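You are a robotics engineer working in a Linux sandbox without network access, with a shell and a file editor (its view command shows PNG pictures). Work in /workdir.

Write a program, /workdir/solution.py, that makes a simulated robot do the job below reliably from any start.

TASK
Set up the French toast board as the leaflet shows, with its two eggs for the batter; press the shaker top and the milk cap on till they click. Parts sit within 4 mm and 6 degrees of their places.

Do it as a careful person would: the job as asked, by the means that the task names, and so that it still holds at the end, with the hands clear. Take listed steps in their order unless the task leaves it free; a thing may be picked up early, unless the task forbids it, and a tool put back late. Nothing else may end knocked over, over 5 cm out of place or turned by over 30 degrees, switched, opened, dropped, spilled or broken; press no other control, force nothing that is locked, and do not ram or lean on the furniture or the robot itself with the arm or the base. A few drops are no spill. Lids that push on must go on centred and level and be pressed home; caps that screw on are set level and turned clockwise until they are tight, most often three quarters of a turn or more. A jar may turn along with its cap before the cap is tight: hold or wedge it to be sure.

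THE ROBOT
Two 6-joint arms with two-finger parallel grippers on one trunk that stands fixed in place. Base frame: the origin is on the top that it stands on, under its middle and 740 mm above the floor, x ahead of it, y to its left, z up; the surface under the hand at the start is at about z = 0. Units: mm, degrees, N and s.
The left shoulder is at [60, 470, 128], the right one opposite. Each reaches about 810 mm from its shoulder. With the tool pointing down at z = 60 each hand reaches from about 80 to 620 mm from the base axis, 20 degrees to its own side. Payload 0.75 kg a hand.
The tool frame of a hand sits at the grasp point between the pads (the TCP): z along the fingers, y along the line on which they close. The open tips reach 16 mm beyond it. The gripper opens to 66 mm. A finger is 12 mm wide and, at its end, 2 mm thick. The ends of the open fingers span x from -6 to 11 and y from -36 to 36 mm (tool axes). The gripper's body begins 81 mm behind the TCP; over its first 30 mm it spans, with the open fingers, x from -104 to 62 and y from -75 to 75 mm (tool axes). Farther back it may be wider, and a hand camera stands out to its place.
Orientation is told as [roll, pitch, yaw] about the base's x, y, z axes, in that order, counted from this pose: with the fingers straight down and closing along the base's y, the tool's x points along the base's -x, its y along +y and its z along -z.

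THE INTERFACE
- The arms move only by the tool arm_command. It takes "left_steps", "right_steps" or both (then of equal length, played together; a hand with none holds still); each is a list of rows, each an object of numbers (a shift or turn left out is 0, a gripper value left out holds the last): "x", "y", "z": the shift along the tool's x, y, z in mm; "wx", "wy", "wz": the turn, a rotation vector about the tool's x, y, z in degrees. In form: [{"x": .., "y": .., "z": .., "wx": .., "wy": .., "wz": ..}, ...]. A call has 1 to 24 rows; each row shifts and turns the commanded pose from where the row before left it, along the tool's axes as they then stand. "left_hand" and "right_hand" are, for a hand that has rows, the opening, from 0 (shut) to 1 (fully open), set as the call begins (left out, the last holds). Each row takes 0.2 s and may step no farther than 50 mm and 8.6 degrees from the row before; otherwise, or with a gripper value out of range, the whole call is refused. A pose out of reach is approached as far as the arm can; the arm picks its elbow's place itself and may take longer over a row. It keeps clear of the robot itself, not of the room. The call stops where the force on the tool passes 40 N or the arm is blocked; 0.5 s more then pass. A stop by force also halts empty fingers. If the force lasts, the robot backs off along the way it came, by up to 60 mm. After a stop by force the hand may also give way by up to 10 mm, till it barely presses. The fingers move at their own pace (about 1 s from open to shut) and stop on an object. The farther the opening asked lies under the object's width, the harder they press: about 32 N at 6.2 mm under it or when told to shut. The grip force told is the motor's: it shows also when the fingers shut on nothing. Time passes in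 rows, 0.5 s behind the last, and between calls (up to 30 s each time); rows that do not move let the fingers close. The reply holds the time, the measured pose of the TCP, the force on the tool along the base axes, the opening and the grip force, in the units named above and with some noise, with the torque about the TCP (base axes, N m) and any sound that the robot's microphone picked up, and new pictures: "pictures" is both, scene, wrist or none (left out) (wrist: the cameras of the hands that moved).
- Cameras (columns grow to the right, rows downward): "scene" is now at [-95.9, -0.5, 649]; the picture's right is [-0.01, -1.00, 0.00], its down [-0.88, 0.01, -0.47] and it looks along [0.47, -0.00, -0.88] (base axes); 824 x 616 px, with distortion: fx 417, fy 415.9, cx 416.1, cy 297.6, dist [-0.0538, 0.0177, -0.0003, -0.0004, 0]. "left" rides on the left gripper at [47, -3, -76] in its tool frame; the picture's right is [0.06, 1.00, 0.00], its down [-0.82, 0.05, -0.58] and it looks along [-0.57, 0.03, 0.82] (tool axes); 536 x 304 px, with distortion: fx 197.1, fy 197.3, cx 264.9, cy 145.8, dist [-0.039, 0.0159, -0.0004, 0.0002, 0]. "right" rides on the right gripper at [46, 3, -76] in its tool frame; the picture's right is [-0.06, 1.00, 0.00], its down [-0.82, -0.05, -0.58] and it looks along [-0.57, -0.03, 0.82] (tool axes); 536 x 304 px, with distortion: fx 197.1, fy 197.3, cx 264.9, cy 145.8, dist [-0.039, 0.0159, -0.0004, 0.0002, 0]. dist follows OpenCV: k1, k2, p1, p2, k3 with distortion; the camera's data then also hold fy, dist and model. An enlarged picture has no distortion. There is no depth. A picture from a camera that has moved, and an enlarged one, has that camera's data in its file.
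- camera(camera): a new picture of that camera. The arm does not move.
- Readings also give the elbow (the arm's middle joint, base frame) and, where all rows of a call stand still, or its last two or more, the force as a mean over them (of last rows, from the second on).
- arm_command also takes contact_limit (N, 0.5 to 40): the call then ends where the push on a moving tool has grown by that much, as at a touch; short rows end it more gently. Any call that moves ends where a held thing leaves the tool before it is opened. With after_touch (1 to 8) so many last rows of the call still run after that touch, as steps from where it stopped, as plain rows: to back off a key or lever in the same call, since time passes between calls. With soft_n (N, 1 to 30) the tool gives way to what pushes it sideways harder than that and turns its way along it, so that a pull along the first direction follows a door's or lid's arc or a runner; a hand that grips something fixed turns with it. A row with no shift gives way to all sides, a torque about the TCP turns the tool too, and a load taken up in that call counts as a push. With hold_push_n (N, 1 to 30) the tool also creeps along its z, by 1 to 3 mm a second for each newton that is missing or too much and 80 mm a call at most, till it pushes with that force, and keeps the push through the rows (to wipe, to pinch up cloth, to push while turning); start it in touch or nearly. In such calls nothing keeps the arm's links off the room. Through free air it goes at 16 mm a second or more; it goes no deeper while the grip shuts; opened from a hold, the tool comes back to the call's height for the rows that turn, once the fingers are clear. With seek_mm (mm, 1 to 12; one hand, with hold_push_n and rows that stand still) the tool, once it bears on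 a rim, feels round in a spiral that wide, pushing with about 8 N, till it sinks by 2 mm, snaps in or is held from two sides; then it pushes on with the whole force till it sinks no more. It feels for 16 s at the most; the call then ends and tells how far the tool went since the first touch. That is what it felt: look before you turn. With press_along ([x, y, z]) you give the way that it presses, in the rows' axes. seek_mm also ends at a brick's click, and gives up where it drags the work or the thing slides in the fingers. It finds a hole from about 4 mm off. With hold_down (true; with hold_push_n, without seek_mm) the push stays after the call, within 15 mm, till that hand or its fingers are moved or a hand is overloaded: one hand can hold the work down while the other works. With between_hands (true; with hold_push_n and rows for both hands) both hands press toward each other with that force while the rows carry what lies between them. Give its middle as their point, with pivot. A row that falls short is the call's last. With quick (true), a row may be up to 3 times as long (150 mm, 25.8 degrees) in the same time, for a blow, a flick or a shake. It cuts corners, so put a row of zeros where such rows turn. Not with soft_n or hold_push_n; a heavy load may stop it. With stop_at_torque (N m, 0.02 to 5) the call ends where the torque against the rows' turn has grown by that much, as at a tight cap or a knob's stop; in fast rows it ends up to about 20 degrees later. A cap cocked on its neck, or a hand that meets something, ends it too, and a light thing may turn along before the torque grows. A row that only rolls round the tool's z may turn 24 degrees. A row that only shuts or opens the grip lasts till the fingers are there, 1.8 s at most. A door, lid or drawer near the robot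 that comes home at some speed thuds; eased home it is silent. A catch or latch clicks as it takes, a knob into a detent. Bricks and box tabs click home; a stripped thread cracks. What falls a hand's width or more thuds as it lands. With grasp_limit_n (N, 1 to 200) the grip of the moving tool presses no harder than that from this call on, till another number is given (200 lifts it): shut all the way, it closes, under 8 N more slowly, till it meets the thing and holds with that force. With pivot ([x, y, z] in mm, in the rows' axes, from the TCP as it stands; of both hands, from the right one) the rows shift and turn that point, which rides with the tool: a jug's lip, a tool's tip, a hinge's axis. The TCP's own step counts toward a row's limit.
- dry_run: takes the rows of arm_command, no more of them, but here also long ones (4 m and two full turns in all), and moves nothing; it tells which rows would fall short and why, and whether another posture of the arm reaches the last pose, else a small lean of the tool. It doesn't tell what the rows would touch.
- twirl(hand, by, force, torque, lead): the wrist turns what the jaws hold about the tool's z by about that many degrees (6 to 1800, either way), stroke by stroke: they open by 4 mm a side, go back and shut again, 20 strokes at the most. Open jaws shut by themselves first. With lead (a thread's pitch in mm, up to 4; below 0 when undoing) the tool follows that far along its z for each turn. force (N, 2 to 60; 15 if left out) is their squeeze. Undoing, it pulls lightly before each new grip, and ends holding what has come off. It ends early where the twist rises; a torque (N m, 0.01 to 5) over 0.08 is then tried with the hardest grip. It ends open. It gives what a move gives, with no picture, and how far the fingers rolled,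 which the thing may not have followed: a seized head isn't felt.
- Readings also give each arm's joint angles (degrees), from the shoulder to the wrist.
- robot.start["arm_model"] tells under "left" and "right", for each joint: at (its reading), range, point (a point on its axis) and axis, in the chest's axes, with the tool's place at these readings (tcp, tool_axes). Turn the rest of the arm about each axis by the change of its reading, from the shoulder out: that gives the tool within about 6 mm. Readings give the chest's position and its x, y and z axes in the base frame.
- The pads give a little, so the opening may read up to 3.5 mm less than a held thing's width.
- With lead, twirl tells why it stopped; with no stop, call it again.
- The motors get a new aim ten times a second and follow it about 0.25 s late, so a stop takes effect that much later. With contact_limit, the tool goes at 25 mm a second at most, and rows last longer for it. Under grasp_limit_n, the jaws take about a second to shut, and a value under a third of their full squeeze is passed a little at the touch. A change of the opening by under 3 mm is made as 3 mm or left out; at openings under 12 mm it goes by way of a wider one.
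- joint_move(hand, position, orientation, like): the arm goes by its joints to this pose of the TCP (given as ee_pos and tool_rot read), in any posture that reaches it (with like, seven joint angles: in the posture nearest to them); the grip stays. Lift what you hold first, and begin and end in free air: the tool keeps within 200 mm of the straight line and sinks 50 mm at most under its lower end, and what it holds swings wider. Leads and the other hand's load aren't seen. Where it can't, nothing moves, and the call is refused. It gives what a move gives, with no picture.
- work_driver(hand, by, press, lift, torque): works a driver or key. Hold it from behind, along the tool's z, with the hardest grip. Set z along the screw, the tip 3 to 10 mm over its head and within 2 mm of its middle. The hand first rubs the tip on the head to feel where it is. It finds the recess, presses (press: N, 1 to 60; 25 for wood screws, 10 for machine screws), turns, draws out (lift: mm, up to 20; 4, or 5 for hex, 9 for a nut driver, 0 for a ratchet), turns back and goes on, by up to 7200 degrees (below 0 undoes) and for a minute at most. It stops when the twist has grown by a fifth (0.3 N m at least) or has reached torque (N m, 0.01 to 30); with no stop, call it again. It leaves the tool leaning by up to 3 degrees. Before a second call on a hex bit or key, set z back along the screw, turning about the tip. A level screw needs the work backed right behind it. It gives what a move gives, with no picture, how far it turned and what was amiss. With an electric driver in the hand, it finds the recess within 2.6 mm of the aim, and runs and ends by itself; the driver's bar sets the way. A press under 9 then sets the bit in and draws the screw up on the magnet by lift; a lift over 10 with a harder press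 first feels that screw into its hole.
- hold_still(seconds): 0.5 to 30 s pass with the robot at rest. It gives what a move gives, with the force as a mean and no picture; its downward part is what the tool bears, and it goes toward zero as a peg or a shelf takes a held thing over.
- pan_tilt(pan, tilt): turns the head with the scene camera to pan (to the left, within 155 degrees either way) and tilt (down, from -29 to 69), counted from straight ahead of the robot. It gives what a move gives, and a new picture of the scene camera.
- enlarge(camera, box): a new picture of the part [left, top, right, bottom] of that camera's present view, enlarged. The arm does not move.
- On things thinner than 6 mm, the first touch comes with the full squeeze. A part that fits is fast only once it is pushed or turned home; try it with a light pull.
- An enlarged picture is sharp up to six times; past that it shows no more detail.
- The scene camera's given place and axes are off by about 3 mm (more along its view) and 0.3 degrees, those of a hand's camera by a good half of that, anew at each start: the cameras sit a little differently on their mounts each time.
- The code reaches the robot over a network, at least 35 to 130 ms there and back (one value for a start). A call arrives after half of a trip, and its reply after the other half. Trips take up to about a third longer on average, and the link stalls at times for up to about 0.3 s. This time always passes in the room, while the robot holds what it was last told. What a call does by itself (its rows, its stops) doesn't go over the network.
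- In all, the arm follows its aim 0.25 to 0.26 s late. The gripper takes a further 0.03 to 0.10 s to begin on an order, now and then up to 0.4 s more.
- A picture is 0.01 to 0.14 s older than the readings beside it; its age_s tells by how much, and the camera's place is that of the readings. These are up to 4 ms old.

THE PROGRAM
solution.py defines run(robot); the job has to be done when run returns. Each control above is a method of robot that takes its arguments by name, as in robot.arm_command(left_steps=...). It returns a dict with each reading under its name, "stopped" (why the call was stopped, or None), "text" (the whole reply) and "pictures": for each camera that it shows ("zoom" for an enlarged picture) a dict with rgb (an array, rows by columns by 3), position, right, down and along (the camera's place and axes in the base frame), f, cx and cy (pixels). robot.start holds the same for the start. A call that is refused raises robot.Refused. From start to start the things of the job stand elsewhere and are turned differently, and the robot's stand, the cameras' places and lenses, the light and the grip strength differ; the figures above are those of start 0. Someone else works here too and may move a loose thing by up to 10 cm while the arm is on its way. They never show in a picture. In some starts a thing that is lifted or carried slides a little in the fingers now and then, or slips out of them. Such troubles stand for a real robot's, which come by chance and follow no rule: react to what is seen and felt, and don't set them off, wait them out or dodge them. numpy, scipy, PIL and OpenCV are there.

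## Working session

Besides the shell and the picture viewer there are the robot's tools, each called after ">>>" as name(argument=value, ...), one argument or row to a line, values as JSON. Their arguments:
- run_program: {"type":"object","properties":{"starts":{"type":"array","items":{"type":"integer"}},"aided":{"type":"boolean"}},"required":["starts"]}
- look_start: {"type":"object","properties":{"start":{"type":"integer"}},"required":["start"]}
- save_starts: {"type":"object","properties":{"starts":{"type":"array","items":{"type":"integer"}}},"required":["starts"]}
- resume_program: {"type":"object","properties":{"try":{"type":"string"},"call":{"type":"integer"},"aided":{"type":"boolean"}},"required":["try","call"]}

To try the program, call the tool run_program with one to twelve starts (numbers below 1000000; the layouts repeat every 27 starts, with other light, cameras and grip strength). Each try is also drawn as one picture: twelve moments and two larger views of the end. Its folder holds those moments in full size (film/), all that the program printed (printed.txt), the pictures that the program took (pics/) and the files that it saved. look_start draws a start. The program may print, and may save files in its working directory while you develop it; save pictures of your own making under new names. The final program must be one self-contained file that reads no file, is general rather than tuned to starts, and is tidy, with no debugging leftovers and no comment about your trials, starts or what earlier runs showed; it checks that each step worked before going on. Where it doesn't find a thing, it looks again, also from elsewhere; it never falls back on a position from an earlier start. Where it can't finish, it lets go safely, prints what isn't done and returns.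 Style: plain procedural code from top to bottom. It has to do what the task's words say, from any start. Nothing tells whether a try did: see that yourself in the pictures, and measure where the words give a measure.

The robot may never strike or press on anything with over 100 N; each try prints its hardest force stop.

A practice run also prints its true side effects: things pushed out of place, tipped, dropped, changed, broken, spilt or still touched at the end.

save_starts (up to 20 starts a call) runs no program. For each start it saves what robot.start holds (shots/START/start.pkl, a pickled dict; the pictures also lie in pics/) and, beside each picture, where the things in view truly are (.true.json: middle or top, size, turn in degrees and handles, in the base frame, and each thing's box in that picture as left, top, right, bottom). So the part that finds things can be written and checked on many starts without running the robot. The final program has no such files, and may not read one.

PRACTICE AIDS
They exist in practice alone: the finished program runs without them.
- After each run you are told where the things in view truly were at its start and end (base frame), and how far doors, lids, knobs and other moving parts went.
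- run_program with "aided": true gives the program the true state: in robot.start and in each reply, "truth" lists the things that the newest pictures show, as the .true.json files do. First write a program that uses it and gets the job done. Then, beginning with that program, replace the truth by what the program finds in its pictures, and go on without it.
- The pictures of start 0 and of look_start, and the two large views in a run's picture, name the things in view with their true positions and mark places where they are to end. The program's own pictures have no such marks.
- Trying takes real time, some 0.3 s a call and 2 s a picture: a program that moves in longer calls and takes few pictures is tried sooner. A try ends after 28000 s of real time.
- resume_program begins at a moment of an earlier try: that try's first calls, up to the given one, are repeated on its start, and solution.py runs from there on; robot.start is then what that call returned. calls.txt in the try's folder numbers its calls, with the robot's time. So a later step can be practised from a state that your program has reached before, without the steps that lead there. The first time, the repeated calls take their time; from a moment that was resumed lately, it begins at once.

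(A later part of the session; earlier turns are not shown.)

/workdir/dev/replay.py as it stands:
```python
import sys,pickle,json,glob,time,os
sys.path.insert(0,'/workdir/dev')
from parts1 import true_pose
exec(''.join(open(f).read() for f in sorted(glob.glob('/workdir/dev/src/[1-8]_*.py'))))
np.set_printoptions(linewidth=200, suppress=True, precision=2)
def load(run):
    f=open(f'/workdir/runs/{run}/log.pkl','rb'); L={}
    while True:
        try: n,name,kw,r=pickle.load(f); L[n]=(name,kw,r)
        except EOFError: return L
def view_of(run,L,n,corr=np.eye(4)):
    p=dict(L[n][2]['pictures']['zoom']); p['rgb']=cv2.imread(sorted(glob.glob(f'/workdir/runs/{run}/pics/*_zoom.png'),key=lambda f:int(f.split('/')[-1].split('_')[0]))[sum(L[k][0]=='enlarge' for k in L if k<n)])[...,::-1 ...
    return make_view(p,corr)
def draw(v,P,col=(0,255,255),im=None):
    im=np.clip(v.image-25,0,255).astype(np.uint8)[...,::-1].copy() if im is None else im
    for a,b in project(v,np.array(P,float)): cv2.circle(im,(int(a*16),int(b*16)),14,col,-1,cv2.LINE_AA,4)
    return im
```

```bash
cd /workdir/dev/src; cat 5_*.py 6_*.py
```

```text
# The arms. Joints are waist, shoulder, elbow, forearm roll, wrist pitch and wrist roll.

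LIMITS = np.array([[-170, 170], [-95, 66], [24, 165], [-165, 165], [12, 120], [-168, 168]])
DEAD_BAND = np.array([0.24, 0, 0.4, 0.08, 0.08, 0.22])
STIFFNESS = np.array([43, 265, 227, 10, 37, 10]) * 1000.0  # N mm per radian
# Spread of the joints' offsets, the arm's stand and the camera's mount, and its growth per look
ERROR_SPREAD = np.array([1.5, 0.8, 0.8, 3, 2, 2, 4, 4, 1, 0.1, 0.1, 0.4, 1.2, 1.2, 1.2, 0.2, 0.2, 0.2])
ERROR_DRIFT = np.array([0.05, 0.08, 0.08, 0.1, 0.1, 0.1, 0.4, 0.4, 0.4, *[0] * 9])
STAND = shape(blocks=[lathe((112, 0), (112, 24)), lathe((68, 0), (68, 165))])
UPPER_ARM = shape(blocks=[box((-22, 22), (-30, 30), (120, 320)), box((-22, 85), (-35, 35), (275, 325))])
FOREARM = shape(blocks=[box((-25, 25), (-30, 30), (0, 320))])


def make_arm(name, side, park):
    return Record(name=name, side=side, shoulder=np.array([60, 470 * side, 128]), park=pose(park, DOWN),
                  errors=np.zeros(18), covariance=np.diag(ERROR_SPREAD ** 2), way=np.zeros(6),
                  sag=np.array([0, 0.25, -0.5, 0, 0, 0]), held=None)


def links(arm, joints):
    """The frames of upper arm, forearm and tool at these joint readings."""
    upper = pose(arm.shoulder, turn([0, 0, -arm.side * joints[0]]) @ turn([0, joints[1], 0]))
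    fore = upper @ pose([59.55, 0, 300], turn([0, joints[2], 0]))
    wrist = turn([0, 0, -arm.side * joints[3]]) @ turn([0, joints[4], 0]) @ turn([0, 0, -arm.side * joints[5]])
    return upper, fore, fore @ pose([0, 0, 300], wrist) @ pose([0, 0, 199.7])


def solve(arm, tool):
    """The joint readings at which the tool reads as this pose, or the nearest to it."""
    x, y, z = tool[:3, 3] - 199.7 * tool[:3, 2] - arm.shoulder
    bend = np.arccos(np.clip((x * x + y * y + z * z - 305.85 ** 2 - 300 ** 2) / (600 * 305.85), -1, 1))
    lean = np.arctan2(np.hypot(x, y), z) - np.arctan2(300 * np.sin(bend), 305.85 + 300 * np.cos(bend))
    waist, lean, bend = np.degrees([np.arctan2(y, x), lean, bend])
    wrist = (turn([0, 0, waist]) @ turn([0, lean + bend, 0])).T @ tool[:3, :3]
    forearm, roll = np.degrees(np.arctan2([wrist[1, 2], wrist[2, 1]], [wrist[0, 2], -wrist[2, 0]]))
    return np.array([-arm.side * waist, lean - 11.23, bend + 11.23,
                     -arm.side * forearm, tilt(wrist[:, 2]), -arm.side * roll])


def true_tool(arm, joints, errors):
    return motion(errors[6:12], arm.shoulder) @ links(arm, joints + errors[:6])[2]


def tool_pose(arm):
    return true_tool(arm, arm.joints, arm.errors)


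def joints_for(arm, tool):
    """The joint readings at which the tool truly has this pose."""
    return solve(arm, inverse(motion(arm.errors[6:12], arm.shoulder)) @ tool) - arm.errors[:6]


def camera_correction(arm, errors):
    mount = motion(errors[12:], np.array([47, 0, -76]))
    return true_tool(arm, arm.joints, errors) @ mount @ inverse(links(arm, arm.joints)[2])


def arm_bodies(arm):
    upper, fore, _ = links(arm, arm.joints + arm.errors[:6])
    return [(STAND, pose(arm.shoulder * [1, 1, 0])), (UPPER_ARM, upper), (FOREARM, fore),
            (shape(blocks=fingers(arm.gap) + GRIPPER_BODY), tool_pose(arm))]


def read(job, reply):
    for arm in job.arms:
        rotation = Rotation.from_euler("xyz", reply[f"{arm.name}_tool_rot"], degrees=True).as_matrix()
        arm.joints = solve(arm, pose(reply[f"{arm.name}_ee_pos"], rotation @ DOWN))
        arm.gap = reply[f"{arm.name}_finger_gap"]
    job.clicks += any(sound in str(reply.get("heard")) for sound in ("click", "snap"))
    return reply


def lead(arm, joints, way):
    """How far the command has to lead joints that move this way. The shoulder's load grows with the reach."""
    reach = np.hypot(*(apply(links(arm, joints)[1], [0, 0, 300]) - arm.shoulder)[:2])
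    return arm.sag + DEAD_BAND * way + [0, reach * (1.35 * way[1] - 3) / 1000, 0, 0, 0, 0]


def aim_for(arm, joints, before):
    """The command that brings the joints here, allowing for their sag and friction."""
    arm.way = np.where(np.abs(joints - before) > 0.02, np.sign(joints - before), arm.way)
    return np.maximum(joints + lead(arm, joints, arm.way), LIMITS[:, 0] - 8)


def arrive(job, arm, aim, reply, gain=1):
    """Takes in the reply to a move, and this share of the miss as sag."""
    read(job, reply)
    stopped = "out of reach" if "out of reach" in reply["text"] else reply["stopped"]
    arm.aim = arm.joints + lead(arm, arm.joints, np.zeros(6)) if stopped else aim
    if arm.held is not None and ("left the tool" in str(reply["stopped"]) or arm.gap < arm.least_gap):
        arm.held = None
        raise Setback(f"the {arm.name} hand has lost its hold")
    if stopped:
        raise Setback(f"the {arm.name} arm was stopped: {stopped}")
    arm.sag = arm.sag + gain * (aim - arm.joints - lead(arm, arm.joints, arm.way))
    return reply


def swing(job, arm, joints):
    """Goes by the joints."""
    aim = aim_for(arm, joints, arm.joints)
    tool = links(arm, aim)[2]
    angles = Rotation.from_matrix(tool[:3, :3] @ DOWN).as_euler("xyz", degrees=True)
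    arrive(job, arm, aim, job.robot.joint_move(hand=arm.name, position=tool[:3, 3].tolist(),
                                               orientation=angles.tolist(), like=np.insert(aim, 2, 0).tolist()))


def rows_through(arm, aims):
    """The rows that take the command through these joint angles."""
    tools, rows = [links(arm, aim)[2] for aim in (arm.aim, *aims)], []
    for start, end in zip(tools, tools[1:]):
        rows.append(dict(zip(("x", "y", "z", "wx", "wy", "wz"), twist_of(inverse(start) @ end, np.zeros(3)).tolist())))
    return rows


def follow(job, arm, path, gain=1, **options):
    """Leads the tool through these true poses."""
    path = list(path)
    while path:
        aims, before = [arm.aim], arm.joints
        while path and len(aims) < 20:
            joints = joints_for(arm, path.pop(0))
            aim, before = aim_for(arm, joints, before), joints
            pieces = int(span(links(arm, aims[-1])[2], links(arm, aim)[2]) / 40) + 1
            aims += list(np.linspace(aims[-1], aim, pieces + 1)[1:])
        reply = job.robot.arm_command(**{f"{arm.name}_steps": rows_through(arm, aims[1:])}, **options)
        arrive(job, arm, aim, reply, gain)
    return reply


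def in_reach(job, arm, tool):
    """Asks the robot whether the arm can swing to above this pose and go down to it."""
    above, *below = (joints_for(arm, raised(tool, height)) for height in (50, 25, -4))
    rows = rows_through(arm, [*np.linspace(arm.aim, above, 14)[1:], *below])
    return "fall short" not in job.robot.dry_run(**{f"{arm.name}_steps": rows})["text"]


def glide(job, arm, tool, stride=18, **options):
    return follow(job, arm, paced([tool_pose(arm), tool], stride), **options)


def settle(job, arm, tool, tolerance):
    for _ in range(6):
        miss = twist_of(tool @ inverse(tool_pose(arm)), tool[:3, 3])
        if np.linalg.norm(miss[:3]) < tolerance and np.linalg.norm(miss[3:]) < 1:
            return
        follow(job, arm, between(tool_pose(arm), tool, (0.5, 1)), 0.6)


def park(job, arm):
    swing(job, arm, joints_for(arm, arm.park))


def set_fingers(job, arm, gap, squeeze=200):
    return read(job, job.robot.arm_command(**{f"{arm.name}_steps": [{}] * 7, f"{arm.name}_hand": gap / 66},
                                           grasp_limit_n=squeeze))


# Finding things. A thing whose place isn't known has the pose None.

REGIONS = [box((40, 600), ys, (0, 60)) for ys in ((100, 620), (-320, 320), (-620, -100))]


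def body(thing):
    return thing.kind.form, thing.pose


def known_bodies(job, but=None):
    return [body(thing) for thing in job.things if thing.pose is not None and thing is not but]


def robot_bodies(job):
    return [part for arm in job.arms for part in arm_bodies(arm)]


def scene_view(job, points):
    """An enlarged view of the scene camera that takes in these points."""
    whole = job.whole
    local = (points - whole["position"]) @ np.column_stack([whole["right"], whole["down"], whole["along"]])
    flat = local[:, :2] / local[:, 2:]
    flat *= 1 + whole["dist"][0] * (flat ** 2).sum(1, keepdims=True)
    pixels, size = flat * whole["f"] + [whole["cx"], whole["cy"]], np.array(whole["rgb"].shape[1::-1])
    half = size * np.clip(((np.ptp(pixels, axis=0) + 24) / size).max(), 1 / 6, 1) / 2
    middle = np.clip((pixels.min(0) + pixels.max(0)) / 2, half, size - half)
    reply = job.robot.enlarge(camera="scene", box=[int(x) for x in (*middle - half, *middle + half)])
    return make_view(reply["pictures"]["zoom"], job.level)


def close_view(job, thing, frame):
    return scene_view(job, apply(frame, thing.kind.form.points))


def hand_view(job, arm, but=None):
    """The view of the hand's camera. Where it sees the known things corrects the arm's errors."""
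    read(job, job.robot.hold_still(seconds=0.5))
    picture = job.robot.enlarge(camera=arm.name, box=[48, 0, 488, 250])["pictures"]["zoom"]
    correction, pivot = camera_correction(arm, arm.errors), tool_pose(arm)[:3, 3]
    view = make_view(picture, correction)
    rates = np.column_stack([twist_of(correction @ inverse(camera_correction(arm, arm.errors + nudge)), pivot)
                             for nudge in np.eye(18) / 100]) * 100
    root = np.linalg.cholesky(arm.covariance + np.diag(ERROR_DRIFT ** 2))
    others = arm_bodies(arm)[3:]
    if arm.held is not None or but is not None and but.pose is not None:
        others.append((but.kind.form, but.pose if arm.held is None else tool_pose(arm) @ arm.held))
    fit = match([view], known_bodies(job, but), others, pivot, rates @ root)
    if fit.share > 0.5 and fit.count > 40:
        arm.errors = arm.errors + root @ fit.amounts
        arm.covariance = root @ fit.covariance @ root.T
        view.frame = camera_correction(arm, arm.errors) @ inverse(correction) @ view.frame
    return view


def fit_thing(job, thing, guess, views, shift, lift, lean, spin):
    """The pose that fits the views, within about these mm and degrees of the guess, and how well.
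    Trust is the milder measure, for a thing that is expected there: bare metal may not show."""
    fit = match(views, [(thing.kind.form, guess)], known_bodies(job, thing) + robot_bodies(job),
                apply(guess, thing.kind.mark), np.diag([shift, shift, lift, lean, lean, spin]))
    share, outline = (fit.share, fit.outline) if fit.count >= 20 else (0, 0)
    return Record(pose=fit.change @ guess, share=share, trust=max(share, outline - 0.1))


def label_contrast(view, sort, frame, others):
    """How much the labels of a bottle with this pose differ from the bare wall between them."""
    points = apply(frame, sort.belt)
    pixels, sight = project(view, points), unit(view.frame[:3, 3] - points)
    facing = (unit(sort.belt * [1, 1, 0]) @ frame[:3, :3].T * sight).sum(1)
    shown = (facing > 0.15) & in_picture(view, pixels) & ~hidden(points, view.frame[:3, 3], others)
    printed = np.abs(unit(sort.belt[shown, :2])[:, 1]) > 0.5
    if printed.all() or not printed.any():
        return 0
    tones = np.log(sample(view.image, pixels))[shown]
    return printed.var() * shown.sum() * np.sum((tones[printed].mean(0) - tones[~printed].mean(0)) ** 2)


def best_turned(job, thing, frame, views):
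    sort, others = thing.kind, known_bodies(job, thing) + robot_bodies(job)
    frames = [frame @ yawed(angle) for angle in range(0, sort.period or 1, 3)]
    if sort.belt is None:
        return max(frames, key=lambda turned: agreement(views, [(sort.form, turned)], others).sum())
    return max(frames, key=lambda turned: sum(label_contrast(view, sort, turned, others) for view in views))


def table_tone(views):
    grid = box(range(80, 520, 10), range(-560, 560, 10), (0,))
    colours = np.vstack([sample(view.image, project(view, grid))[in_picture(view, project(view, grid))]
                         for view in views])
    reddest = colours[:, 0] > np.percentile(colours[:, 0], 60)
    return np.log(np.median(colours[reddest], axis=0) - 10)


def has_colour(values, table, colour):
    tone = (np.log(values - 10) - table) @ np.array([[1, 0, 0], [-1, -1, 1], [0, 1, 0]])
    low, high = np.transpose(colour)
    return ((tone > low) & (tone < high)).all(-1)


def colour_shares(view, table, sort, frame, shifts):
    """For each shift of a thing from this pose, the share of its colours that the view shows."""
    return np.mean([has_colour(sample(view.image, project(view, apply(frame, points) + shifts[:, None])),
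                               table, colour).mean(1) for colour, points in sort.colours], axis=0)


def free_spots(job, sort, step):
    """Points of a grid on the table, the trays and the board, where a thing of this kind may be."""
    grid = box(np.arange(-20, 640, step), np.arange(-640, 640, step), (0,))
    ground = relief([body(thing) for thing in job.things if thing.pose is not None and not thing.kind.holds])
    if not sort.holds:
        return grid[height_at(cv2.dilate(ground, np.ones((50, 50))), grid) == 0]
    grid[:, 2] = height_at(ground, grid)
    return grid[height_at(relief(known_bodies(job)), grid) <= grid[:, 2]]


def guesses(job, sort, rests, view, table):
    """Poses at which the view shows the colours and outline of this kind, with scores and handicaps."""
    eye, size = view.frame[:3, 3], np.ptp(sort.form.points, axis=0).max()
    step, turn_step = (3, 1000 / size if size > 150 else 15) if sort.holds else (8, 3)
    stride = step * view.f / (1.15 * eye[2])
    coloured = has_colour(view.image, table, sort.colours[0][0]).astype(np.float32)
    coloured = cv2.blur(coloured, (int((4 if sort.holds else 20) * stride) + 1,) * 2)
    grain = cv2.GaussianBlur(view.grain, (0, 0), stride / 2.5)
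    grid, found = free_spots(job, sort, step), []
    for lean, foot in rests:
        rise = foot + apply(resting(sort, lean, 0), sort.mark)[2]
        handicap = 0.12 * ((lean, foot) != rests[0])
        spots = grid + [0, 0, rise]
        pixels = project(view, spots)
        columns, rows = np.clip(pixels.round().astype(int), 0, view.size - 1).T
        spots = spots[in_picture(view, pixels, 5 * stride) & (coloured[rows, columns] > 0.2)]
        if sort.holds:
            spots = spots[~hidden(spots, eye, known_bodies(job) + robot_bodies(job))]
        patches = spots[:, :2] // (40 * step) @ [1000, 1]
        for patch in np.unique(patches):
            group = spots[patches == patch]
            middle, trials = group.mean(0), []
            for yaw in np.arange(0, 360 if lean % 180 else sort.period or 1, turn_step):
                frame = pose(middle + [0, 0, foot - rise]) @ resting(sort, lean, yaw)
                shares = colour_shares(view, table, sort, frame, group - middle)
                shifts, shares = (group - middle)[shares > 0.4], shares[shares > 0.4]
                if not len(shifts):
                    continue
                points, normals, _ = edge_points(view, [(sort.form, frame)], (), 2 * stride)
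                if len(points) >= 10:
                    scores = alignment(grain, project(view, points + shifts[:, None]), normals).sum(1)
                    scores = scores / (len(points) + 5) + shares / 2
                    trials.append((scores.max() - handicap, pose(shifts[scores.argmax()]) @ frame, handicap))
            found += sorted(trials, key=lambda trial: -trial[0])[:1]
    return found


def refine(job, thing, guess, views, lean, any_turn):
    """Fits the thing to close views, if so wished at whatever turn about its own axis."""
    lift, spin = (1.5 + lean / 3, 6) if thing.kind.holds else (0.3, 1.5)
    fit = fit_thing(job, thing, guess, views, 4, lift, lean, spin)
    if fit.trust < 0.25:
        return fit
    guess = best_turned(job, thing, fit.pose, views) if any_turn else fit.pose
    return fit_thing(job, thing, guess, views, 2.5, lift / 2, lean, spin / 2)


def search(job, thing, views, from_scene):
    """Looks for the thing in the views, and checks the likeliest places more closely."""
    sort, table = thing.kind, table_tone(views)
    rests = [*sort.rests, *((lean, 0) for lean in sort.falls if thing.lean > 1)]
    found = sorted((guess for view in views for guess in guesses(job, sort, rests, view, table)), key=lambda guess: -guess[0])
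    best, tried = 0.55 if sort.holds else 0.3, []
    for _, guess, handicap in found:
        if best > 0.85 - 0.04 * len(tried) or len(tried) == 7:
            break
        if any((np.abs(guess - other)[:3] < [0.3, 0.3, 0.3, 5]).all() for other in tried):
            continue
        tried.append(guess)
        close = [close_view(job, thing, guess), *(thing.glimpses if from_scene else views)]
        fit = refine(job, thing, guess, close, thing.lean, bool(sort.holds))
        best_view = close[0] if from_scene else views[0]
        shown, whole = (len(agreement([best_view], [(sort.form, fit.pose)], others))
                        for others in (known_bodies(job, thing) + robot_bodies(job), ()))
        colours = colour_shares(best_view, table, sort, fit.pose, np.zeros((1, 3)))[0]
        worth = fit.share + (colours - 0.8) * len(sort.colours) / 3 - handicap / 2
        if shown > 0.4 * whole and worth > best:
            best, thing.pose = worth, fit.pose


def level_by_board(job, views):
    """Corrects the scene camera so that the board lies flat on the table."""
    board = job.board
    seen = fit_thing(job, board, board.pose, [close_view(job, board, board.pose)], 3, 3, 0.4, 1).pose
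    board.pose = pose([*seen[:2, 3], 0]) @ yawed(heading(seen))
    job.level = board.pose @ inverse(seen) @ job.level
    for view in views:
        view.frame = board.pose @ inverse(seen) @ view.frame


def likeness(job, thing, views):
    """How well the views agree with the thing's pose: 1 if they don't show it, 0 if it has none."""
    if thing.pose is None:
        return 0
    scores = agreement(views, [body(thing)], known_bodies(job, thing) + robot_bodies(job))
    return scores.mean() if len(scores) > 20 else 1


def recheck(job, thing, views):
    """If the thing has moved, fits it anew at its seat or near where it was, or else forgets its pose."""
    before, like = thing.pose, likeness(job, thing, views)
    sure, possible = (0.55, 0.3) if thing.kind.holds else (0.7, 0.7)
    for guess, lean in ((before, thing.lean), (seat_pose(thing) if thing.tried else None, 1)):
        if guess is not None and like < sure:
            close = [close_view(job, thing, guess), *thing.glimpses]
            fit = refine(job, thing, guess, close, lean, guess is not before)
            thing.pose = fit.pose
            if fit.trust > 0.6 and likeness(job, thing, views) > possible:
                thing.lean = lean
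                return
    thing.pose = before if like > possible else None


def survey(job):
    """Checks with the scene camera that all things are where they were, and finds those that aren't."""
    views = [scene_view(job, region) for region in REGIONS]
    for things in ([job.board], job.trays, job.parts, job.trays):
        for thing in things:
            recheck(job, thing, views)
        for thing in sorted(things, key=lambda thing: list(KINDS).index(thing.name)):
            if thing.pose is None:
                search(job, thing, views, True)
                if thing is job.board and thing.pose is not None:
                    level_by_board(job, views)
            thing.glimpses = []


def seat_pose(thing):
    return None if thing.base.pose is None else thing.base.pose @ thing.seat
```

```bash
cd /workdir/dev/src; cat 7_*.py
```

```text
# Keeping clear. The room is a map of heights, and hands come and go from above.

CELL, CORNER, MAP_SIZE = 2.5, np.array([-400, -900]), np.array([520, 720])
MARGINS = (2.5, 7.5, 15)
MAST = shape(blocks=[lathe((62, 0), (62, 35)), lathe((50, 35), (50, 105)),
                     np.vstack([ring(34, 100, (-8, 0)), ring(34, 650, (-130, 0))])])
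# The arms stay out of the room behind the board, where the leaflet leans, and beside the right arm
BEHIND = shape(blocks=[np.vstack([box((0, 350), (-270, 270), (0,)), box((160, 350), (-270, 270), (280,))])])
BESIDE = shape(blocks=[box((-390, 880), (-890, -597), (0, 900))])


def cells(points):
    return np.clip(np.round((points[..., :2] - CORNER) / CELL).astype(int), 0, MAP_SIZE - 1)


def height_at(heights, points):
    return heights[tuple(np.moveaxis(cells(points), -1, 0))]


def relief(bodies):
    heights = np.zeros(MAP_SIZE, np.float32)
    for form, frame in bodies:
        for line in form.lines:
            points = apply(frame, line)
            np.maximum.at(heights, tuple(cells(points).T), points[:, 2])
        for solid in form.solids:
            corners = cells(apply(frame, solid.points))
            window = tuple(slice(low, high + 1) for low, high in zip(corners.min(0), corners.max(0)))
            spots = np.moveaxis(np.mgrid[window], 0, -1) * CELL + CORNER
            planes = solid.planes @ inverse(frame)
            upward = planes[:, 2] > 0
            levels = -(spots @ planes[:, :2].T + planes[:, 3]) / np.where(upward, planes[:, 2] + 1e-6, planes[:, 2] - 1e-6)
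            top, bottom = levels[..., upward].min(-1), levels[..., ~upward].max(-1)
            heights[window] = np.maximum(heights[window], np.where(top > bottom, top, 0))
    return heights


def widened(heights):
    sizes = [2 * round(margin / CELL) + 1 for margin in MARGINS]
    return [cv2.dilate(heights, cv2.getStructuringElement(cv2.MORPH_ELLIPSE, (size, size))) for size in sizes]


def with_bodies(maps, bodies):
    return np.maximum(maps, widened(relief(bodies)))


def obstacles(job, but=None):
    """Height maps of all but this thing, widened by each of the margins."""
    corners = np.zeros((1, 3)) if job.board.pose is None else apply(job.board.pose, BOARD.lines[0])
    behind = pose([max(corners[:, 0].max() + 20, 490), corners[:, 1].mean(), 0])
    fixed = [(MAST, np.eye(4)), (BESIDE, np.eye(4)), (BEHIND, behind)]
    unseen = [(part.kind.form, seat_pose(part)) for part in job.parts
              if part.tried and part.pose is None and part is not but and part.base.pose is not None]
    return widened(relief(known_bodies(job, but) + fixed + unseen + [arm_bodies(arm)[0] for arm in job.arms]))


def wire(solids, spacing):
    """Points spread over the edges of these convex sets of points."""
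    points = []
    for corners in solids:
        for a, b, _ in corners[ConvexHull(corners).simplices][:, [[0, 1, 2], [1, 2, 0], [2, 0, 1]]].reshape(-1, 3, 3):
            points.append(np.linspace(a, b, int(np.linalg.norm(b - a) / spacing * 2) + 2))
    points = np.vstack(points)
    return points[np.unique(points // spacing, axis=0, return_index=True)[1]]


BODY_WIRE = wire(GRIPPER_BODY, 10)
LINK_WIRES = [wire([solid.points for solid in link.solids], 25) for link in (UPPER_ARM, FOREARM)]


def hand_wire(*gaps):
    """Points on the fingers at these openings."""
    solids = [finger for gap in gaps for finger in fingers(gap)]
    return np.vstack([*solids, wire(solids, 4)])


def within_limits(joints):
    return ((joints > LIMITS[:, 0]) & (joints < LIMITS[:, 1])).all()


def room_at(arm, joints, cloud, maps, above):
    """By how many of the margins the arm keeps clear, with the cloud this far above things."""
    if not within_limits(joints):
        return 0
    upper, fore, _ = links(arm, joints + arm.errors[:6])
    tool = true_tool(arm, joints, arm.errors)
    points = np.vstack([apply(tool, cloud) - [0, 0, above], apply(tool, BODY_WIRE) - [0, 0, above + 5],
                        apply(upper, LINK_WIRES[0]), apply(fore, LINK_WIRES[1])])
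    at = tuple(cells(points).T)
    return sum((heights[at] < points[:, 2]).all() for heights in maps)


def strain(arm, tool, cloud, maps):
    """How awkward it is to come straight down to this tool pose; infinite if it can't be done."""
    joints = joints_for(arm, tool)
    room = room_at(arm, joints, cloud, maps, 0.5)
    if not room or joints[2] < 32 or not room_at(arm, joints_for(arm, raised(tool, 60)), cloud, maps, 0.5):
        return np.inf
    spare = np.minimum(joints - LIMITS[:, 0], LIMITS[:, 1] - joints)
    return (tilt(-tool[:3, 2]) / 40) ** 2 + (3, 1, 0)[room - 1] + np.exp(-spare / 15).sum() * 2


def can_swing(arm, tool, cloud, maps, above):
    """Whether the way by the joints between this pose and the park is clear, at first by so much."""
    first, last = joints_for(arm, tool), joints_for(arm, arm.park)
    return all(room_at(arm, first + share * (last - first), cloud, maps, min(above + 300 * share, 25)) >= 2
               for share in np.linspace(0, 1, 30) ** 1.5)


def way_in(arm, tool, cloud, maps):
    """A pose above this one to which the arm can swing from its park, or None."""
    tools = (raised(tool, height) for height in range(50, 220, 20))
    return next((tool for tool in tools if can_swing(arm, tool, cloud, maps, 25)), None)


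def way_out(arm, tool, cloud, maps, bodies):
    """The poses by which the open hand leaves these bodies, so that it can swing to its park, or None."""
    crowded = with_bodies(maps, bodies)
    for back, above in product((raised(tool @ pose([0, 0, -40]), 8), raised(tool, 30)), (25, 5)):
        if all(room_at(arm, joints_for(arm, step), cloud, maps, 0) for step in between(tool, back, (0.3, 0.6, 1))):
            for height in range(20, 200, 20):
                if can_swing(arm, raised(back, height), cloud, crowded, above):
                    return [back, raised(back, height)]
    return None


def level_ways(arm, start, end, may_tumble):
    """Lines of poses from start to end: straight, bowed to either side, and by the joints."""
    shares = np.linspace(0, 1, 36)
    line, side = between(start, end, shares), unit(np.cross([0, 0, 1], (end - start)[:3, 3]))
    ways = [line]
    for bow, phases in product((40, -40, 90, -90, 160, -160), (shares, shares ** 2, (1 - shares) ** 2)):
        ways.append([pose(side * bow * np.sin(np.pi * phase)) @ tool for phase, tool in zip(phases, line)])
    if may_tumble:
        path = np.linspace(*(joints_for(arm, raised(tool, 40)) for tool in (start, end)), len(shares))
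        ways.append([raised(true_tool(arm, joints, arm.errors), -40) for joints in path])
    return ways


def lifted(way, cloud, maps):
    """The line of poses, raised no more than it takes for the hand and its load to pass over things."""
    points = np.array([apply(tool, np.vstack([cloud, BODY_WIRE])) for tool in way])
    marks = milestones(way)
    near, wide = ((height_at(heights, points) + 16 - points[..., 2]).max(1) for heights in maps[1:])
    needs = np.maximum(np.where(np.minimum(marks, marks[-1] - marks) < 25, near, wide), 20)
    lifts = (needs - 0.8 * np.maximum(np.abs(marks - marks[:, None]) - 15, 0)).max(1)
    return [raised(tool, lift) for tool, lift in zip(way, lifts)]


def way_across(arm, start, end, cloud, maps, may_tumble):
    """A clear path for the loaded tool from above the start to above the end, or None. It keeps low."""
    def exposure(way):
        frames = [start, *way, end]
        return np.diff(milestones(frames)) @ [(apply(tool, cloud)[:, 2].min() + 20) ** 2 for tool in frames[1:]]

    for way in sorted((lifted(way, cloud, maps) for way in level_ways(arm, start, end, may_tumble)), key=exposure):
        joints = np.array([joints_for(arm, tool) for tool in way])
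        if np.abs(np.diff(joints, axis=0)).max() < 25 and all(room_at(arm, angles, cloud, maps, 10) >= 2 for angles in joints):
            return [way[0], *paced(way)]
    return None


def misturn(sort, angle):
    """By how much a thing that is turned by this angle differs in its turn from one that isn't."""
    return min(angle % sort.period, -angle % sort.period) if sort.period else 0


def move_options(job, thing, origin, seat, grips, cloud, maps):
    """The arms, grips and turns at the seat that can be had, the easiest and best turned first."""
    sort, options = thing.kind, []
    worst = max(misturn(sort, heading(inverse(seat) @ origin)) - 10, 0) if in_place(origin, seat) else 90
    yaws = [yaw for yaw in range(0, 360, 15 if sort.spins else sort.period) if misturn(sort, yaw) <= worst]
    for arm in job.arms:
        strains = {}
        for grip in grips:
            start = origin @ grip
            first = strain(arm, start, cloud, maps) + 4 * sum(span(start, tool) < 100 for tool in thing.failures)
            for yaw in yaws if first < np.inf else ():
                end = seat @ yawed(yaw) @ grip
                key = (end.round(1) + 0).tobytes()
                if key not in strains:
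                    strains[key] = strain(arm, end, cloud, maps)
                wrong = misturn(sort, yaw)
                swept = np.abs(joints_for(arm, end) - joints_for(arm, start))[3:].max()
                options.append((first + strains[key] + swept / 100 + 8 * (wrong > 0) + wrong / 5, arm, grip, yaw))
    return [option[1:] for option in sorted(options, key=lambda option: option[0]) if option[0] < np.inf]


def tipped(job, seat, shift, depth, lean):
    """A square foot over this seat, leaning on one corner, which is so far shifted and sunk into the hole."""
    way = job.board.pose[:3, :3] @ [1, -1, 0]
    twist = [*(shift * way[:2]), BOARD_TOP - HOLE_FLOOR - depth, *(lean * unit(np.cross([0, 0, 1], way)))]
    return motion(np.array(twist), seat[:3, 3] + 20.8 * way) @ seat


def in_place(frame, seat):
    """Whether a thing with this pose sits on this seat, however it is turned about its own axis."""
    offset = inverse(seat) @ frame
    return np.linalg.norm(offset[:2, 3]) < 3.7 and abs(offset[2, 3]) < 4 and tilt(offset[:3, 2]) < 6


def plan_move(job, thing, origin, seat, final=True):
    """The arm, grip and ways that bring the thing from this pose to this seat, or None."""
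    form, maps = thing.kind.form, obstacles(job, thing)
    crowded = with_bodies(maps, [(form, origin)])
    load = wire([solid.points for solid in form.solids] + [form.points], 8)
    tips = final and thing.name == "shaker"
    for (width, grips), spare in product(thing.kind.holds, (22, 11)):
        gap = min(max(width, 10) + spare, 66)
        cloud, comes, tries = hand_wire(gap, (gap + width) / 2, width), {}, 0
        for arm, grip, yaw in move_options(job, thing, origin, seat, grips, cloud, maps):
            start, goal, key = origin @ grip, seat @ yawed(yaw), (arm.name, id(grip))
            if key not in comes:
                comes[key] = way_in(arm, start, cloud, crowded) if in_reach(job, arm, start) else None
            if comes[key] is None or tips and strain(arm, tipped(job, goal, 0, 3, 12) @ grip, cloud, maps) == np.inf:
                continue
            if in_place(origin, seat):
                across = paced([raised(start, 2), raised(goal @ grip, 2)])
                across *= all(room_at(arm, joints_for(arm, tool), cloud, maps, 0) for tool in across)
            else:
                loaded = np.vstack([hand_wire(width), apply(inverse(grip), load)])
                across = way_across(arm, start, goal @ grip, loaded, maps, tilt(origin[:3, 2]) > 45)
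            if across and way_out(arm, goal @ grip, cloud, maps, [(form, goal)]) and in_reach(job, arm, goal @ grip):
                return Record(arm=arm, grip=grip, width=width, gap=gap, origin=origin, goal=goal, come=comes[key],
                              across=across, tips=tips, entry=thing.entry if final else 8)
            tries += 1
            if tries == 60:
                break
    return None


def plan_relay(job, thing, seat):
    """A move to a free spot on the table from where the thing can be brought to this seat, or None."""
    sort, origin = thing.kind, thing.pose
    lean = sort.rests[0][0]
    heights = obstacles(job, thing)[-1]
    spots = [pose(spot) @ resting(sort, lean, yaw) for spot in box(range(140, 470, 40), range(-200, 201, 40), (0,))
             for yaw in (range(0, 360, 45) if lean else (heading(seat),))]
    spots = [spot for spot in spots if not height_at(heights, apply(spot, sort.form.points)).any()]
    for spot in sorted(spots, key=lambda spot: np.linalg.norm(apply(spot, sort.mark) - [250, 0, 0]))[:40]:
        onward = plan_move(job, thing, spot, seat)
        plan = onward and plan_move(job, thing, origin, spot, False)
        if plan:
            return plan
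    return None


def plan_press(job, lid):
    """The arm and the pose in the lid's frame at which its shut fingers bear on the lid, or None."""
    maps, cloud = obstacles(job, lid), hand_wire(0)
    options = [(strain(arm, lid.pose @ grip, cloud, maps), arm, grip)
               for arm in job.arms for grip in round_grips(lid.kind.form.points[:, 2].max(), 0)]
    for cost, arm, grip in sorted(options, key=lambda option: option[0]):
        come = way_in(arm, lid.pose @ grip, cloud, maps) if cost < np.inf else None
        if come is not None and in_reach(job, arm, lid.pose @ grip):
            return Record(arm=arm, grip=grip, come=come)
    return None
```

```bash
cd /workdir/dev/src; cat 8_*.py; cat ../sum.sh ../part.sh ../restore.py ../moved.py
```

```text
def attempt(job, action, *arguments):
    """Carries the action out, and tells whether it went as planned."""
    try:
        action(job, *arguments)
    except (Setback, job.robot.Refused) as trouble:
        print(f"Setback: {trouble}")
        return False
    return True


def insist(job, action, *arguments):
    return any(attempt(job, action, *arguments) for _ in range(3))


# Looking with the hands

def look_at_board(job, arm):
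    """Finds the arm's errors from views of the board in several postures."""
    maps, cloud = obstacles(job), hand_wire(66)
    middle = apply(job.board.pose, [0, 0, BOARD_TOP])
    outward = np.degrees(np.arctan2(*(middle - arm.shoulder)[1::-1]))
    for swivel, slant in ((0, 10), (45, 25), (-45, 25)):
        attitude = turn([0, 0, outward + swivel]) @ turn([0, -slant, 0]) @ DOWN
        for distance in (150, 180, 210):
            tool = pose(middle - distance * attitude @ unit(np.array([-0.3, 0, 1])), attitude)
            above = way_in(arm, tool, cloud, maps)
            if above is not None:
                swing(job, arm, joints_for(arm, above))
                hand_view(job, arm)
                park(job, arm)
                break


def look_from_elsewhere(job):
    """Searches with the hands' cameras for the things that the scene camera doesn't show."""
    for arm in job.arms:
        for angle, reach in ((0, 240), (30, 300), (60, 340), (75, 280)):
            missing = [thing for thing in job.things if thing.pose is None]
            tool = pose(arm.shoulder) @ yawed(-arm.side * angle) @ pose([reach, 0, 140], DOWN)
            if missing and can_swing(arm, tool, hand_wire(66), obstacles(job), 25):
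                view = attempt(job, swing, arm, joints_for(arm, tool)) and hand_view(job, arm)
                insist(job, park, arm)
                for thing in missing if view else ():
                    search(job, thing, [view], False)


def spot(job, arm, thing, with_scene=False):
    """Makes sure where the resting thing is, with the hand's camera and if need be the scene camera too."""
    before, views = thing.pose, [hand_view(job, arm, thing)]
    if with_scene:
        views.append(close_view(job, thing, before))
    fit = fit_thing(job, thing, before, views, 3, 2.5 + with_scene, 0.5 + thing.lean / 3, 2)
    shift = np.linalg.norm((fit.pose - before) @ [*thing.kind.mark, 1])
    if fit.trust > 0.55 and shift < 6 or fit.trust > 0.48 and shift < 2.5 and with_scene:
        thing.pose = fit.pose
    elif not with_scene:
        spot(job, arm, thing, True)
    else:
        thing.pose = fit.pose if fit.trust > 0.55 else None
        raise Setback(f"the {thing.name} is not where it was")


def check_hold(job, arm, thing):
    """Measures with both cameras how the thing sits in the fingers."""
    views = [hand_view(job, arm, thing)]
    guess = tool_pose(arm) @ arm.held
    views.append(close_view(job, thing, guess))
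    spin = 3 if thing.kind.period else 0.01
    fit = fit_thing(job, thing, guess, views, 2.5, 3, 3, spin)
    if fit.share < 0.65:
        slid = fit_thing(job, thing, guess, views, 6, 9, 10, 3 * spin)
        slid = fit_thing(job, thing, slid.pose, views, 2.5, 3, 3, spin)
        if slid.share > fit.share + 0.12:
            fit = slid
    if fit.trust < 0.55:
        fit = max(fit, fit_thing(job, thing, guess, views[:1], 2.5, 3, 3, spin), key=lambda fit: fit.trust)
    if fit.trust < 0.42:
        raise Setback(f"the {thing.name} is not in the hand as it should be")
    arm.held = inverse(tool_pose(arm)) @ fit.pose


# Moving things

def height_over(arm, tool):
    return (tool_pose(arm) - tool)[2, 3]


def lower(job, arm, tool):
    """Feels the way straight down toward this pose till the hand bears; gives how far above it that is."""
    heights, sags, forces = [height_over(arm, tool)], [arm.sag], []
    while heights[-1] > -6:
        reply = follow(job, arm, [raised(tool, heights[-1] - depth) for depth in (1.5, 3)], 0.5)
        heights.append(height_over(arm, tool))
        sags.append(arm.sag)
        forces.append(reply[f"{arm.name}_wrist_force"][2])
        patience = 2 if heights[-1] < 2 else 4
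        stuck = len(heights) > patience and heights[-1 - patience] - heights[-1] < 0.5 * patience
        if stuck or heights[-1] < 2 and forces[-1] > np.median(forces[:3]) + 4.5:
            arm.sag = sags[-1 - (patience if stuck else 1)]
            break
    follow(job, arm, [raised(tool, heights[-1])], 0)
    return heights[-1]


def pick(job, thing, plan):
    arm = plan.arm
    set_fingers(job, arm, plan.gap)
    swing(job, arm, joints_for(arm, plan.come))
    spot(job, arm, thing, True)
    glide(job, arm, raised(thing.pose @ plan.grip, 45))
    settle(job, arm, raised(thing.pose @ plan.grip, 42), 1.5)
    spot(job, arm, thing)
    glide(job, arm, raised(thing.pose @ plan.grip, 3), 4, contact_limit=14)
    spot(job, arm, thing)
    settle(job, arm, thing.pose @ plan.grip, 1)
    held = inverse(tool_pose(arm)) @ thing.pose
    if np.linalg.norm((held @ plan.grip)[:3, 3]) > 4:
        raise Setback(f"the fingers don't get to the {thing.name}")
    set_fingers(job, arm, 0, thing.kind.squeeze)
    if not max(plan.width - 5, 0.5) < arm.gap < plan.width + 1.5:
        raise Setback(f"the fingers haven't closed on the {thing.name} alone")
    arm.held, arm.least_gap = held, arm.gap / 3
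    plan.origin, thing.pose, thing.lean = thing.pose, None, 9


def tip_in(job, arm, seat):
    """Dips a corner of the square foot into its hole, draws it against the walls, and rights it."""
    def tool(shift, depth, lean):
        return tipped(job, seat, shift, depth, lean) @ inverse(arm.held)

    glide(job, arm, tool(-3, -8, 12), 10)
    for depth in (-4, 0, 3.2):
        settle(job, arm, tool(-3, depth, 12), 1)
    follow(job, arm, paced([tool(-3, 3.2, 12), tool(3, 3.2, 12)], 2)
           + between(tool(3, 3.2, 12), tool(3, 5, 0), eased(8)), 0)


def put(job, thing, plan):
    arm = plan.arm
    glide(job, arm, plan.across[0], 10)
    follow(job, arm, plan.across[1:])
    if in_place(plan.origin, plan.goal):
        lower(job, arm, plan.goal @ inverse(arm.held))
        return
    check_hold(job, arm, thing)
    for _ in range(3):
        glide(job, arm, raised(plan.goal, plan.entry + 13) @ inverse(arm.held), 10)
        settle(job, arm, raised(plan.goal, plan.entry + 11) @ inverse(arm.held), 2)
        check_hold(job, arm, thing)
        if plan.tips:
            tip_in(job, arm, plan.goal)
        if lower(job, arm, plan.goal @ inverse(arm.held)) < plan.entry - 4:
            return
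    raise Setback(f"the {thing.name} doesn't go in")


def put_back(job, plan):
    arm = plan.arm
    if arm.held is None:
        return
    nearest = min(range(len(plan.across)), key=lambda k: np.abs(plan.across[k] - tool_pose(arm)).max())
    glide(job, arm, plan.across[nearest], 10)
    follow(job, arm, plan.across[nearest::-1])
    glide(job, arm, raised(plan.origin, 20) @ inverse(arm.held), 8)
    lower(job, arm, plan.origin @ inverse(arm.held))


def let_go(job, thing, plan):
    arm = plan.arm
    if arm.held is not None:
        thing.pose, arm.held = tool_pose(arm) @ arm.held, None
    set_fingers(job, arm, plan.gap)


def withdraw(job, arm, thing):
    """Takes the empty hand out from among the things, looks back at this one, and parks."""
    tool, there = tool_pose(arm), [] if thing.pose is None else [body(thing)]
    way = way_out(arm, tool, hand_wire(arm.gap), obstacles(job, thing), there)
    for waypoint in way or [raised(tool, np.clip(260 - tool[2, 3], 0, 150))]:
        glide(job, arm, waypoint, 10)
    thing.glimpses = [hand_view(job, arm, thing)]
    park(job, arm)


def measure(job, thing):
    """Finds where the thing has come to rest, from the scene camera and the hand's last view."""
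    if thing.pose is None:
        return
    fit = fit_thing(job, thing, thing.pose, [close_view(job, thing, thing.pose), *thing.glimpses], 2.5, 2.5, 2.5, 3)
    if fit.trust > 0.55:
        thing.pose, thing.lean, thing.glimpses = fit.pose, 0.2, []
    else:
        thing.pose, thing.lean = None, 9


def move(job, thing):
    seat = seat_pose(thing)
    plan = plan_move(job, thing, thing.pose, seat)
    if plan is None and in_place(thing.pose, seat):
        raise Setback(f"there is no way to turn the {thing.name} in its place")
    plan = plan or plan_relay(job, thing, seat)
    if plan is None:
        thing.pose = None
        raise Setback(f"there is no way to bring the {thing.name} to its place")
    clicks = job.clicks
    if attempt(job, pick, thing, plan) and attempt(job, put, thing, plan):
        thing.tried, thing.clicked = True, job.clicks > clicks
    else:
        thing.failures.append(plan.origin @ plan.grip)
        insist(job, put_back, plan)
    let_go(job, thing, plan)
    insist(job, withdraw, plan.arm, thing)
    measure(job, thing)


def push_home(job, lid, plan):
    """Pushes with shut fingers straight down on the lid, ever harder, till it clicks."""
    arm, clicks = plan.arm, job.clicks
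    set_fingers(job, arm, 0, 20)
    swing(job, arm, joints_for(arm, plan.come))
    glide(job, arm, raised(lid.pose @ plan.grip, 40))
    spot(job, arm, lid)
    tool = lid.pose @ plan.grip
    glide(job, arm, raised(tool, 12), 8)
    settle(job, arm, raised(tool, 10), 1.5)
    if lower(job, arm, tool) < -4:
        raise Setback(f"the fingers have missed the {lid.name}")
    rest = arm.sag
    rates = [true_tool(arm, arm.joints + nudge, arm.errors) - tool_pose(arm) for nudge in np.eye(6) / 100]
    give = -np.degrees(np.degrees(100 * np.array(rates)[:, 2, 3]) / STIFFNESS)
    try:
        for _ in range(24):
            arm.sag = arm.sag + 2.5 * give
            reply = follow(job, arm, [raised(tool, height_over(arm, tool))], 0.5)
            if job.clicks > clicks or reply[f"{arm.name}_wrist_force"][2] > 37 or height_over(arm, tool) < -12:
                break
    finally:
        arm.sag = rest
    follow(job, arm, [raised(tool, height_over(arm, tool) + 2)], 0)


def press(job, lid):
    plan = plan_press(job, lid)
    if plan is None:
        raise Setback(f"there is no way to press the {lid.name}")
    clicks = job.clicks
    attempt(job, push_home, lid, plan)
    lid.clicked = job.clicks > clicks
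    insist(job, withdraw, plan.arm, lid)
    measure(job, lid)


# The job

# The leaflet's steps: the part, what it sits on, its place there, and how deep it goes in
LEAFLET = [
    *(("tub", "board", (*at, HOLE_FLOOR), 14) for at in OVALS),
    *(("egg", "board", (*at, HOLE_FLOOR), 14) for at in EGG_HOLES),
    ("milk", "board", (*MILK_HOLE, HOLE_FLOOR), 14),
    ("cap", "milk", (0, 0, 101.3), 9),
    ("shaker", "board", (*SQUARE_HOLE, HOLE_FLOOR), 14),
    ("top", "shaker", (0, 0, 67), 12),
    ("vanilla", "board", (*VANILLA_HOLE, HOLE_FLOOR), 14),
    ("fork", "board", (*TUBE, BOARD_TOP), 42),
]


def make_thing(name, **more):
    """Lean is how far its tilt is in doubt, glimpses are views of it from the hand that left it."""
    return Record(name=name, kind=KINDS[name], pose=None, lean=0.2, glimpses=[], tried=False, **more)


def make_job(robot):
    job = Record(robot=robot, level=np.eye(4), clicks=0, parts=[],
                 board=make_thing("board"), trays=[make_thing("tray"), make_thing("tray")],
                 arms=[make_arm("left", 1, [200, 560, 260]), make_arm("right", -1, [250, -480, 300])])
    for name, on, place, entry in LEAFLET:
        base = next(thing for thing in [job.board, *job.parts] if thing.name == on)
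        job.parts.append(make_thing(name, base=base, seat=pose(place), entry=entry, clicked=False, attempts=0, failures=[]))
    job.things = [job.board, *job.trays, *job.parts]
    return job


def share_out(job):
    """Gives each of two like parts the nearer of their places."""
    for one, other in zip(job.parts, job.parts[1:]):
        if one.name == other.name and one.pose is not None and other.pose is not None:
            ways = np.sqrt([[np.linalg.norm((part.pose - seat_pose(owner))[:3, 3]) for owner in (one, other)]
                            for part in (one, other)])
            if ways[0, 1] + ways[1, 0] < ways[0, 0] + ways[1, 1]:
                one.pose, one.lean, other.pose, other.lean = other.pose, other.lean, one.pose, one.lean


def is_seated(part):
    if part.pose is None or seat_pose(part) is None:
        return False
    wrong = misturn(part.kind, heading(inverse(seat_pose(part)) @ part.pose))
    return in_place(part.pose, seat_pose(part)) and (wrong < 5 or part.kind.spins and part.attempts > 4)


def is_done(job, part):
    return is_seated(part) and (part.clicked or part.base is job.board)


def work(job):
    """Takes the steps in their order, each till it is done; gives the parts that aren't."""
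    while True:
        share_out(job)
        todo = [part for part in job.parts if not is_done(job, part)]
        if not todo or todo[0].attempts == 8:
            return todo
        part = todo[0]
        if part.pose is None or seat_pose(part) is None or job.board.pose is None:
            survey(job)
            look_from_elsewhere(job)
        else:
            attempt(job, press if is_seated(part) else move, part)
            survey(job)
        part.attempts += 1


def run(robot):
    job = make_job(robot)
    read(job, robot.start)
    for arm in job.arms:
        insist(job, park, arm)
    job.whole = robot.pan_tilt(pan=0, tilt=54)["pictures"]["scene"]
    survey(job)
    if job.board.pose is None:
        look_from_elsewhere(job)
    if job.board.pose is None:
        print("Nothing is done: the board was not found.")
        return
    for arm in job.arms:
        if not attempt(job, look_at_board, arm):
            insist(job, park, arm)
    look_from_elsewhere(job)
    left = work(job)
    print("Not done: " + ", ".join(part.name for part in left) if left else "The board is set up.")
#!/bin/bash
# sum.sh run [from] [to]
awk -F'[][]' -v a=${2:-0} -v b=${3:-99999} '$2>=a && $2<=b' /workdir/runs/$1/debug.txt | grep -E "PLAN|SEAT|LOWER|SOUND|PRINT|STOP|END" | sed 's/  */ /g; s/ total [0-9]*s pics [0-9]*//' | cut -c1-130 | grep -v "PLAN.*None" | uniq | head -n 60
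#!/bin/bash
awk -F'[][]' -v a=$2 -v b=$3 '$2>=a && $2<=b' /workdir/runs/$1/debug.txt | grep -vE "${4:-fit search}" | sed 's/  */ /g; s/\[ /[/g; s/ off \[.*//' | cut -c1-175 | head -n 70
exec(open('/workdir/dev/replay.py').read())
def restore(run,n):
    st=pickle.load(open(f'/workdir/runs/{run}/state{n}.pkl','rb'))
    job=make_job(None); vars(job).update(st['job'])
    for a,b in zip(job.arms+job.things,st['items']): vars(a).update(b)
    return job
import pickle, sys, numpy as np
def load(run):
    f=open(f'/workdir/runs/{run}/log.pkl','rb'); L=[]
    while True:
        try: L.append(pickle.load(f))
        except EOFError: return L
for run in sys.argv[1:]:
    last={}
    for n,name,kw,r in load(run):
        if not r.get('pictures'): continue
        for t in r.get('truth',[]):
            if ('tray' in t['name'] or 'station' in t['name'] or 'leaflet' in t['name']) and 'centre' in t:
                c=np.array(t['centre'])
                if t['name'] in last and np.linalg.norm(c-last[t['name']][0])>1.0: print(run,last[t['name']][1],n,t['name'],(c-last[t['name']][0]).round(1),t.get('yaw'))
                last[t['name']]=c,n
```

```bash
cd /workdir/dev; ./sum.sh 024_start52; echo; cat ../runs/024_start52/printed.txt | head -20
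```

```text
[58] PLAN tub right gap 32 tilt 16 q [ 13. 6. 116. -4. 39. 89.] -> [44. 37. 65. 11. 70. 20.] 1.1s
[95] LOWER 0.9
[105] SEAT tub [ 0.7 0.7 0.3 0.3 -0.4 -0.6] True False
[107] PLAN tub left gap 32 tilt 16 q [ 0. 3. 121. 8. 45. 56.] -> [60. 24. 88. 13. 64. 19.] 1.4s
[143] LOWER -1.1
[153] SEAT tub [ 0.8 1.3 -0.8 -0.4 -0.8 179.6] True False
[155] PLAN egg left gap 66 tilt 12 q [ -0. -2. 133. 10. 43. -54.] -> [ 42. 41. 63. 3. 67. -27.] 2.7s
[191] LOWER -0.5
[201] SEAT egg [ 1.3 -0.6 0.1 -0.3 0.7 164.7] True False
[203] PLAN egg left gap 66 tilt 12 q [ 20. -1. 132. 0. 39. -11.] -> [48. 30. 83. -2. 57. -5.] 2.4s
[238] LOWER 1.5
[248] SEAT egg [ 0. 0.4 0.2 0. -0. 164.7] True False
[250] PLAN milk right gap 57 tilt 32 q [ 49. 12. 102. -38. 69. 106.] -> [ 69. 37. 60. -14. 50. 21.] 3.4s
[293] LOWER 1.9
[303] SEAT milk [ 1.1 1.3 1.6 0.2 -0.3 -0.3] True False
[305] PLAN cap left gap 63 tilt 22 q [85. 56. 43. -1. 61. -5.] -> [ 55. 8. 101. -3. 51. 3.] 2.3s
[307] STOPPED stopped (left hand): the force on the tool passed its limit at 40 N (the readings are from after the stop); the comm
[307] PRINT Setback: the left arm was stopped: stopped (left hand): the force on the tool passed its limit at 40 N (the readings a
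[1022] PRINT Not done: milk, cap, shaker, top, vanilla, fork
[1022] END 1772s pics 645

Setback: the left arm was stopped: stopped (left hand): the force on the tool passed its limit at 40 N (the readings are from after the stop); the commanded pose is now the measured one
Not done: milk, cap, shaker, top, vanilla, fork
```

```bash
cd /workdir/dev; ./sum.sh 024_start34; echo; ./sum.sh 024_start47
```

```text
[58] PLAN tub right gap 32 tilt 16 q [ 2. 0. 124. 12. 42. 61.] -> [64. 27. 82. 16. 62. 35.] 0.9s
[97] LOWER -0.6
[107] SEAT tub [ -0.9 0.2 -0.3 -0.6 -0.3 -179. ] True False
[109] PLAN tub left gap 32 tilt 16 q [ 32. 13. 107. -21. 54. -18.] -> [ 54. 17. 97. 0. 50. -105.] 1.3s
[150] LOWER 1.7
[160] SEAT tub [ 0.2 -2.2 0. -1.1 0.4 1. ] True False
[162] PLAN egg left gap 66 tilt 0 q [ 16. 3. 125. -4. 52. -0.] -> [86. 40. 64. -4. 76. 21.] 2.9s
[180] STOPPED stopped in row 8 (left hand): the held thing left the tool; the commanded pose is now the measured one
[180] PRINT Setback: the left hand has lost its hold
[192] PLAN egg left gap 66 tilt 44 q [ 46. -14. 162. -97. 32. 130.] -> [78. 50. 48. 14. 94. 58.] 1.7s
[208] STOPPED stopped in row 1 (left hand): the held thing left the tool; the commanded pose is now the measured one
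[208] PRINT Setback: the left hand has lost its hold
[290] PRINT Setback: there is no way to bring the egg to its place
[366] PRINT Setback: there is no way to bring the egg to its place
[442] PRINT Setback: there is no way to bring the egg to its place
[518] PRINT Setback: there is no way to bring the egg to its place
[594] PRINT Setback: there is no way to bring the egg to its place
[670] PRINT Setback: there is no way to bring the egg to its place
[678] PRINT Not done: egg, egg, milk, cap, shaker, top, vanilla, fork
[678] END 1355s pics 133

[35] PRINT Setback: it found no way there; nothing moved
[50] PLAN tub right gap 32 tilt 23 q [ 24. 24. 91. -22. 76. -10.] -> [ 87. 11. 109. -26. 59. -39.] 1.1s
[86] LOWER -0.2
[96] SEAT tub [ 0.4 -0. -0.4 0.6 -0.4 179. ] True False
[98] PLAN tub left gap 32 tilt 17 q [ 38. 22. 94. -20. 64. -3.] -> [ 60. 34. 70. -4. 60. -79.] 1.2s
[140] LOWER 2.2
[150] SEAT tub [-0.8 -1. 0.7 -0. 0.5 -0.6] True False
[152] PLAN egg left gap 66 tilt 22 q [ 10. 2. 131. 29. 44. -86.] -> [ 79. 51. 46. 10. 65. -29.] 2.2s
[168] STOPPED stopped in row 9 (left hand): the held thing left the tool; the commanded pose is now the measured one
[168] PRINT Setback: the left hand has lost its hold
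[227] PRINT Setback: there is no way to bring the egg to its place
[234] PLAN egg left gap 66 tilt 22 q [ 42. -5. 139. -31. 38. 64.] -> [ 81. 49. 49. 3. 62. -10.] 1.8s
[252] PRINT Setback: the egg is not where it was
[268] PLAN egg left gap 66 tilt 42 q [ 58. 7. 136. -55. 58. -65.] -> [ 81. 50. 49. 3. 62. -10.] 1.3s
[308] LOWER 1.5
[322] SEAT egg [-14.4 20.3 32.5 50.4 85.8 -43.6] False False
[324] PLAN egg right gap 66 tilt 42 q [ 49. -3. 143. 64. 44. -121.] -> [102. 20. 118. -47. 79. -38.] 1.8s
[361] LOWER -6.3
[371] SEAT egg [ -0.3 -0.6 -6.4 -0.5 -0.2 -15. ] False False
[415] PRINT Setback: there is no way to bring the egg to its place
[487] PRINT Setback: there is no way to bring the egg to its place
[498] PRINT Not done: egg, egg, milk, cap, shaker, top, vanilla, fork
[498] END 1068s pics 162
```

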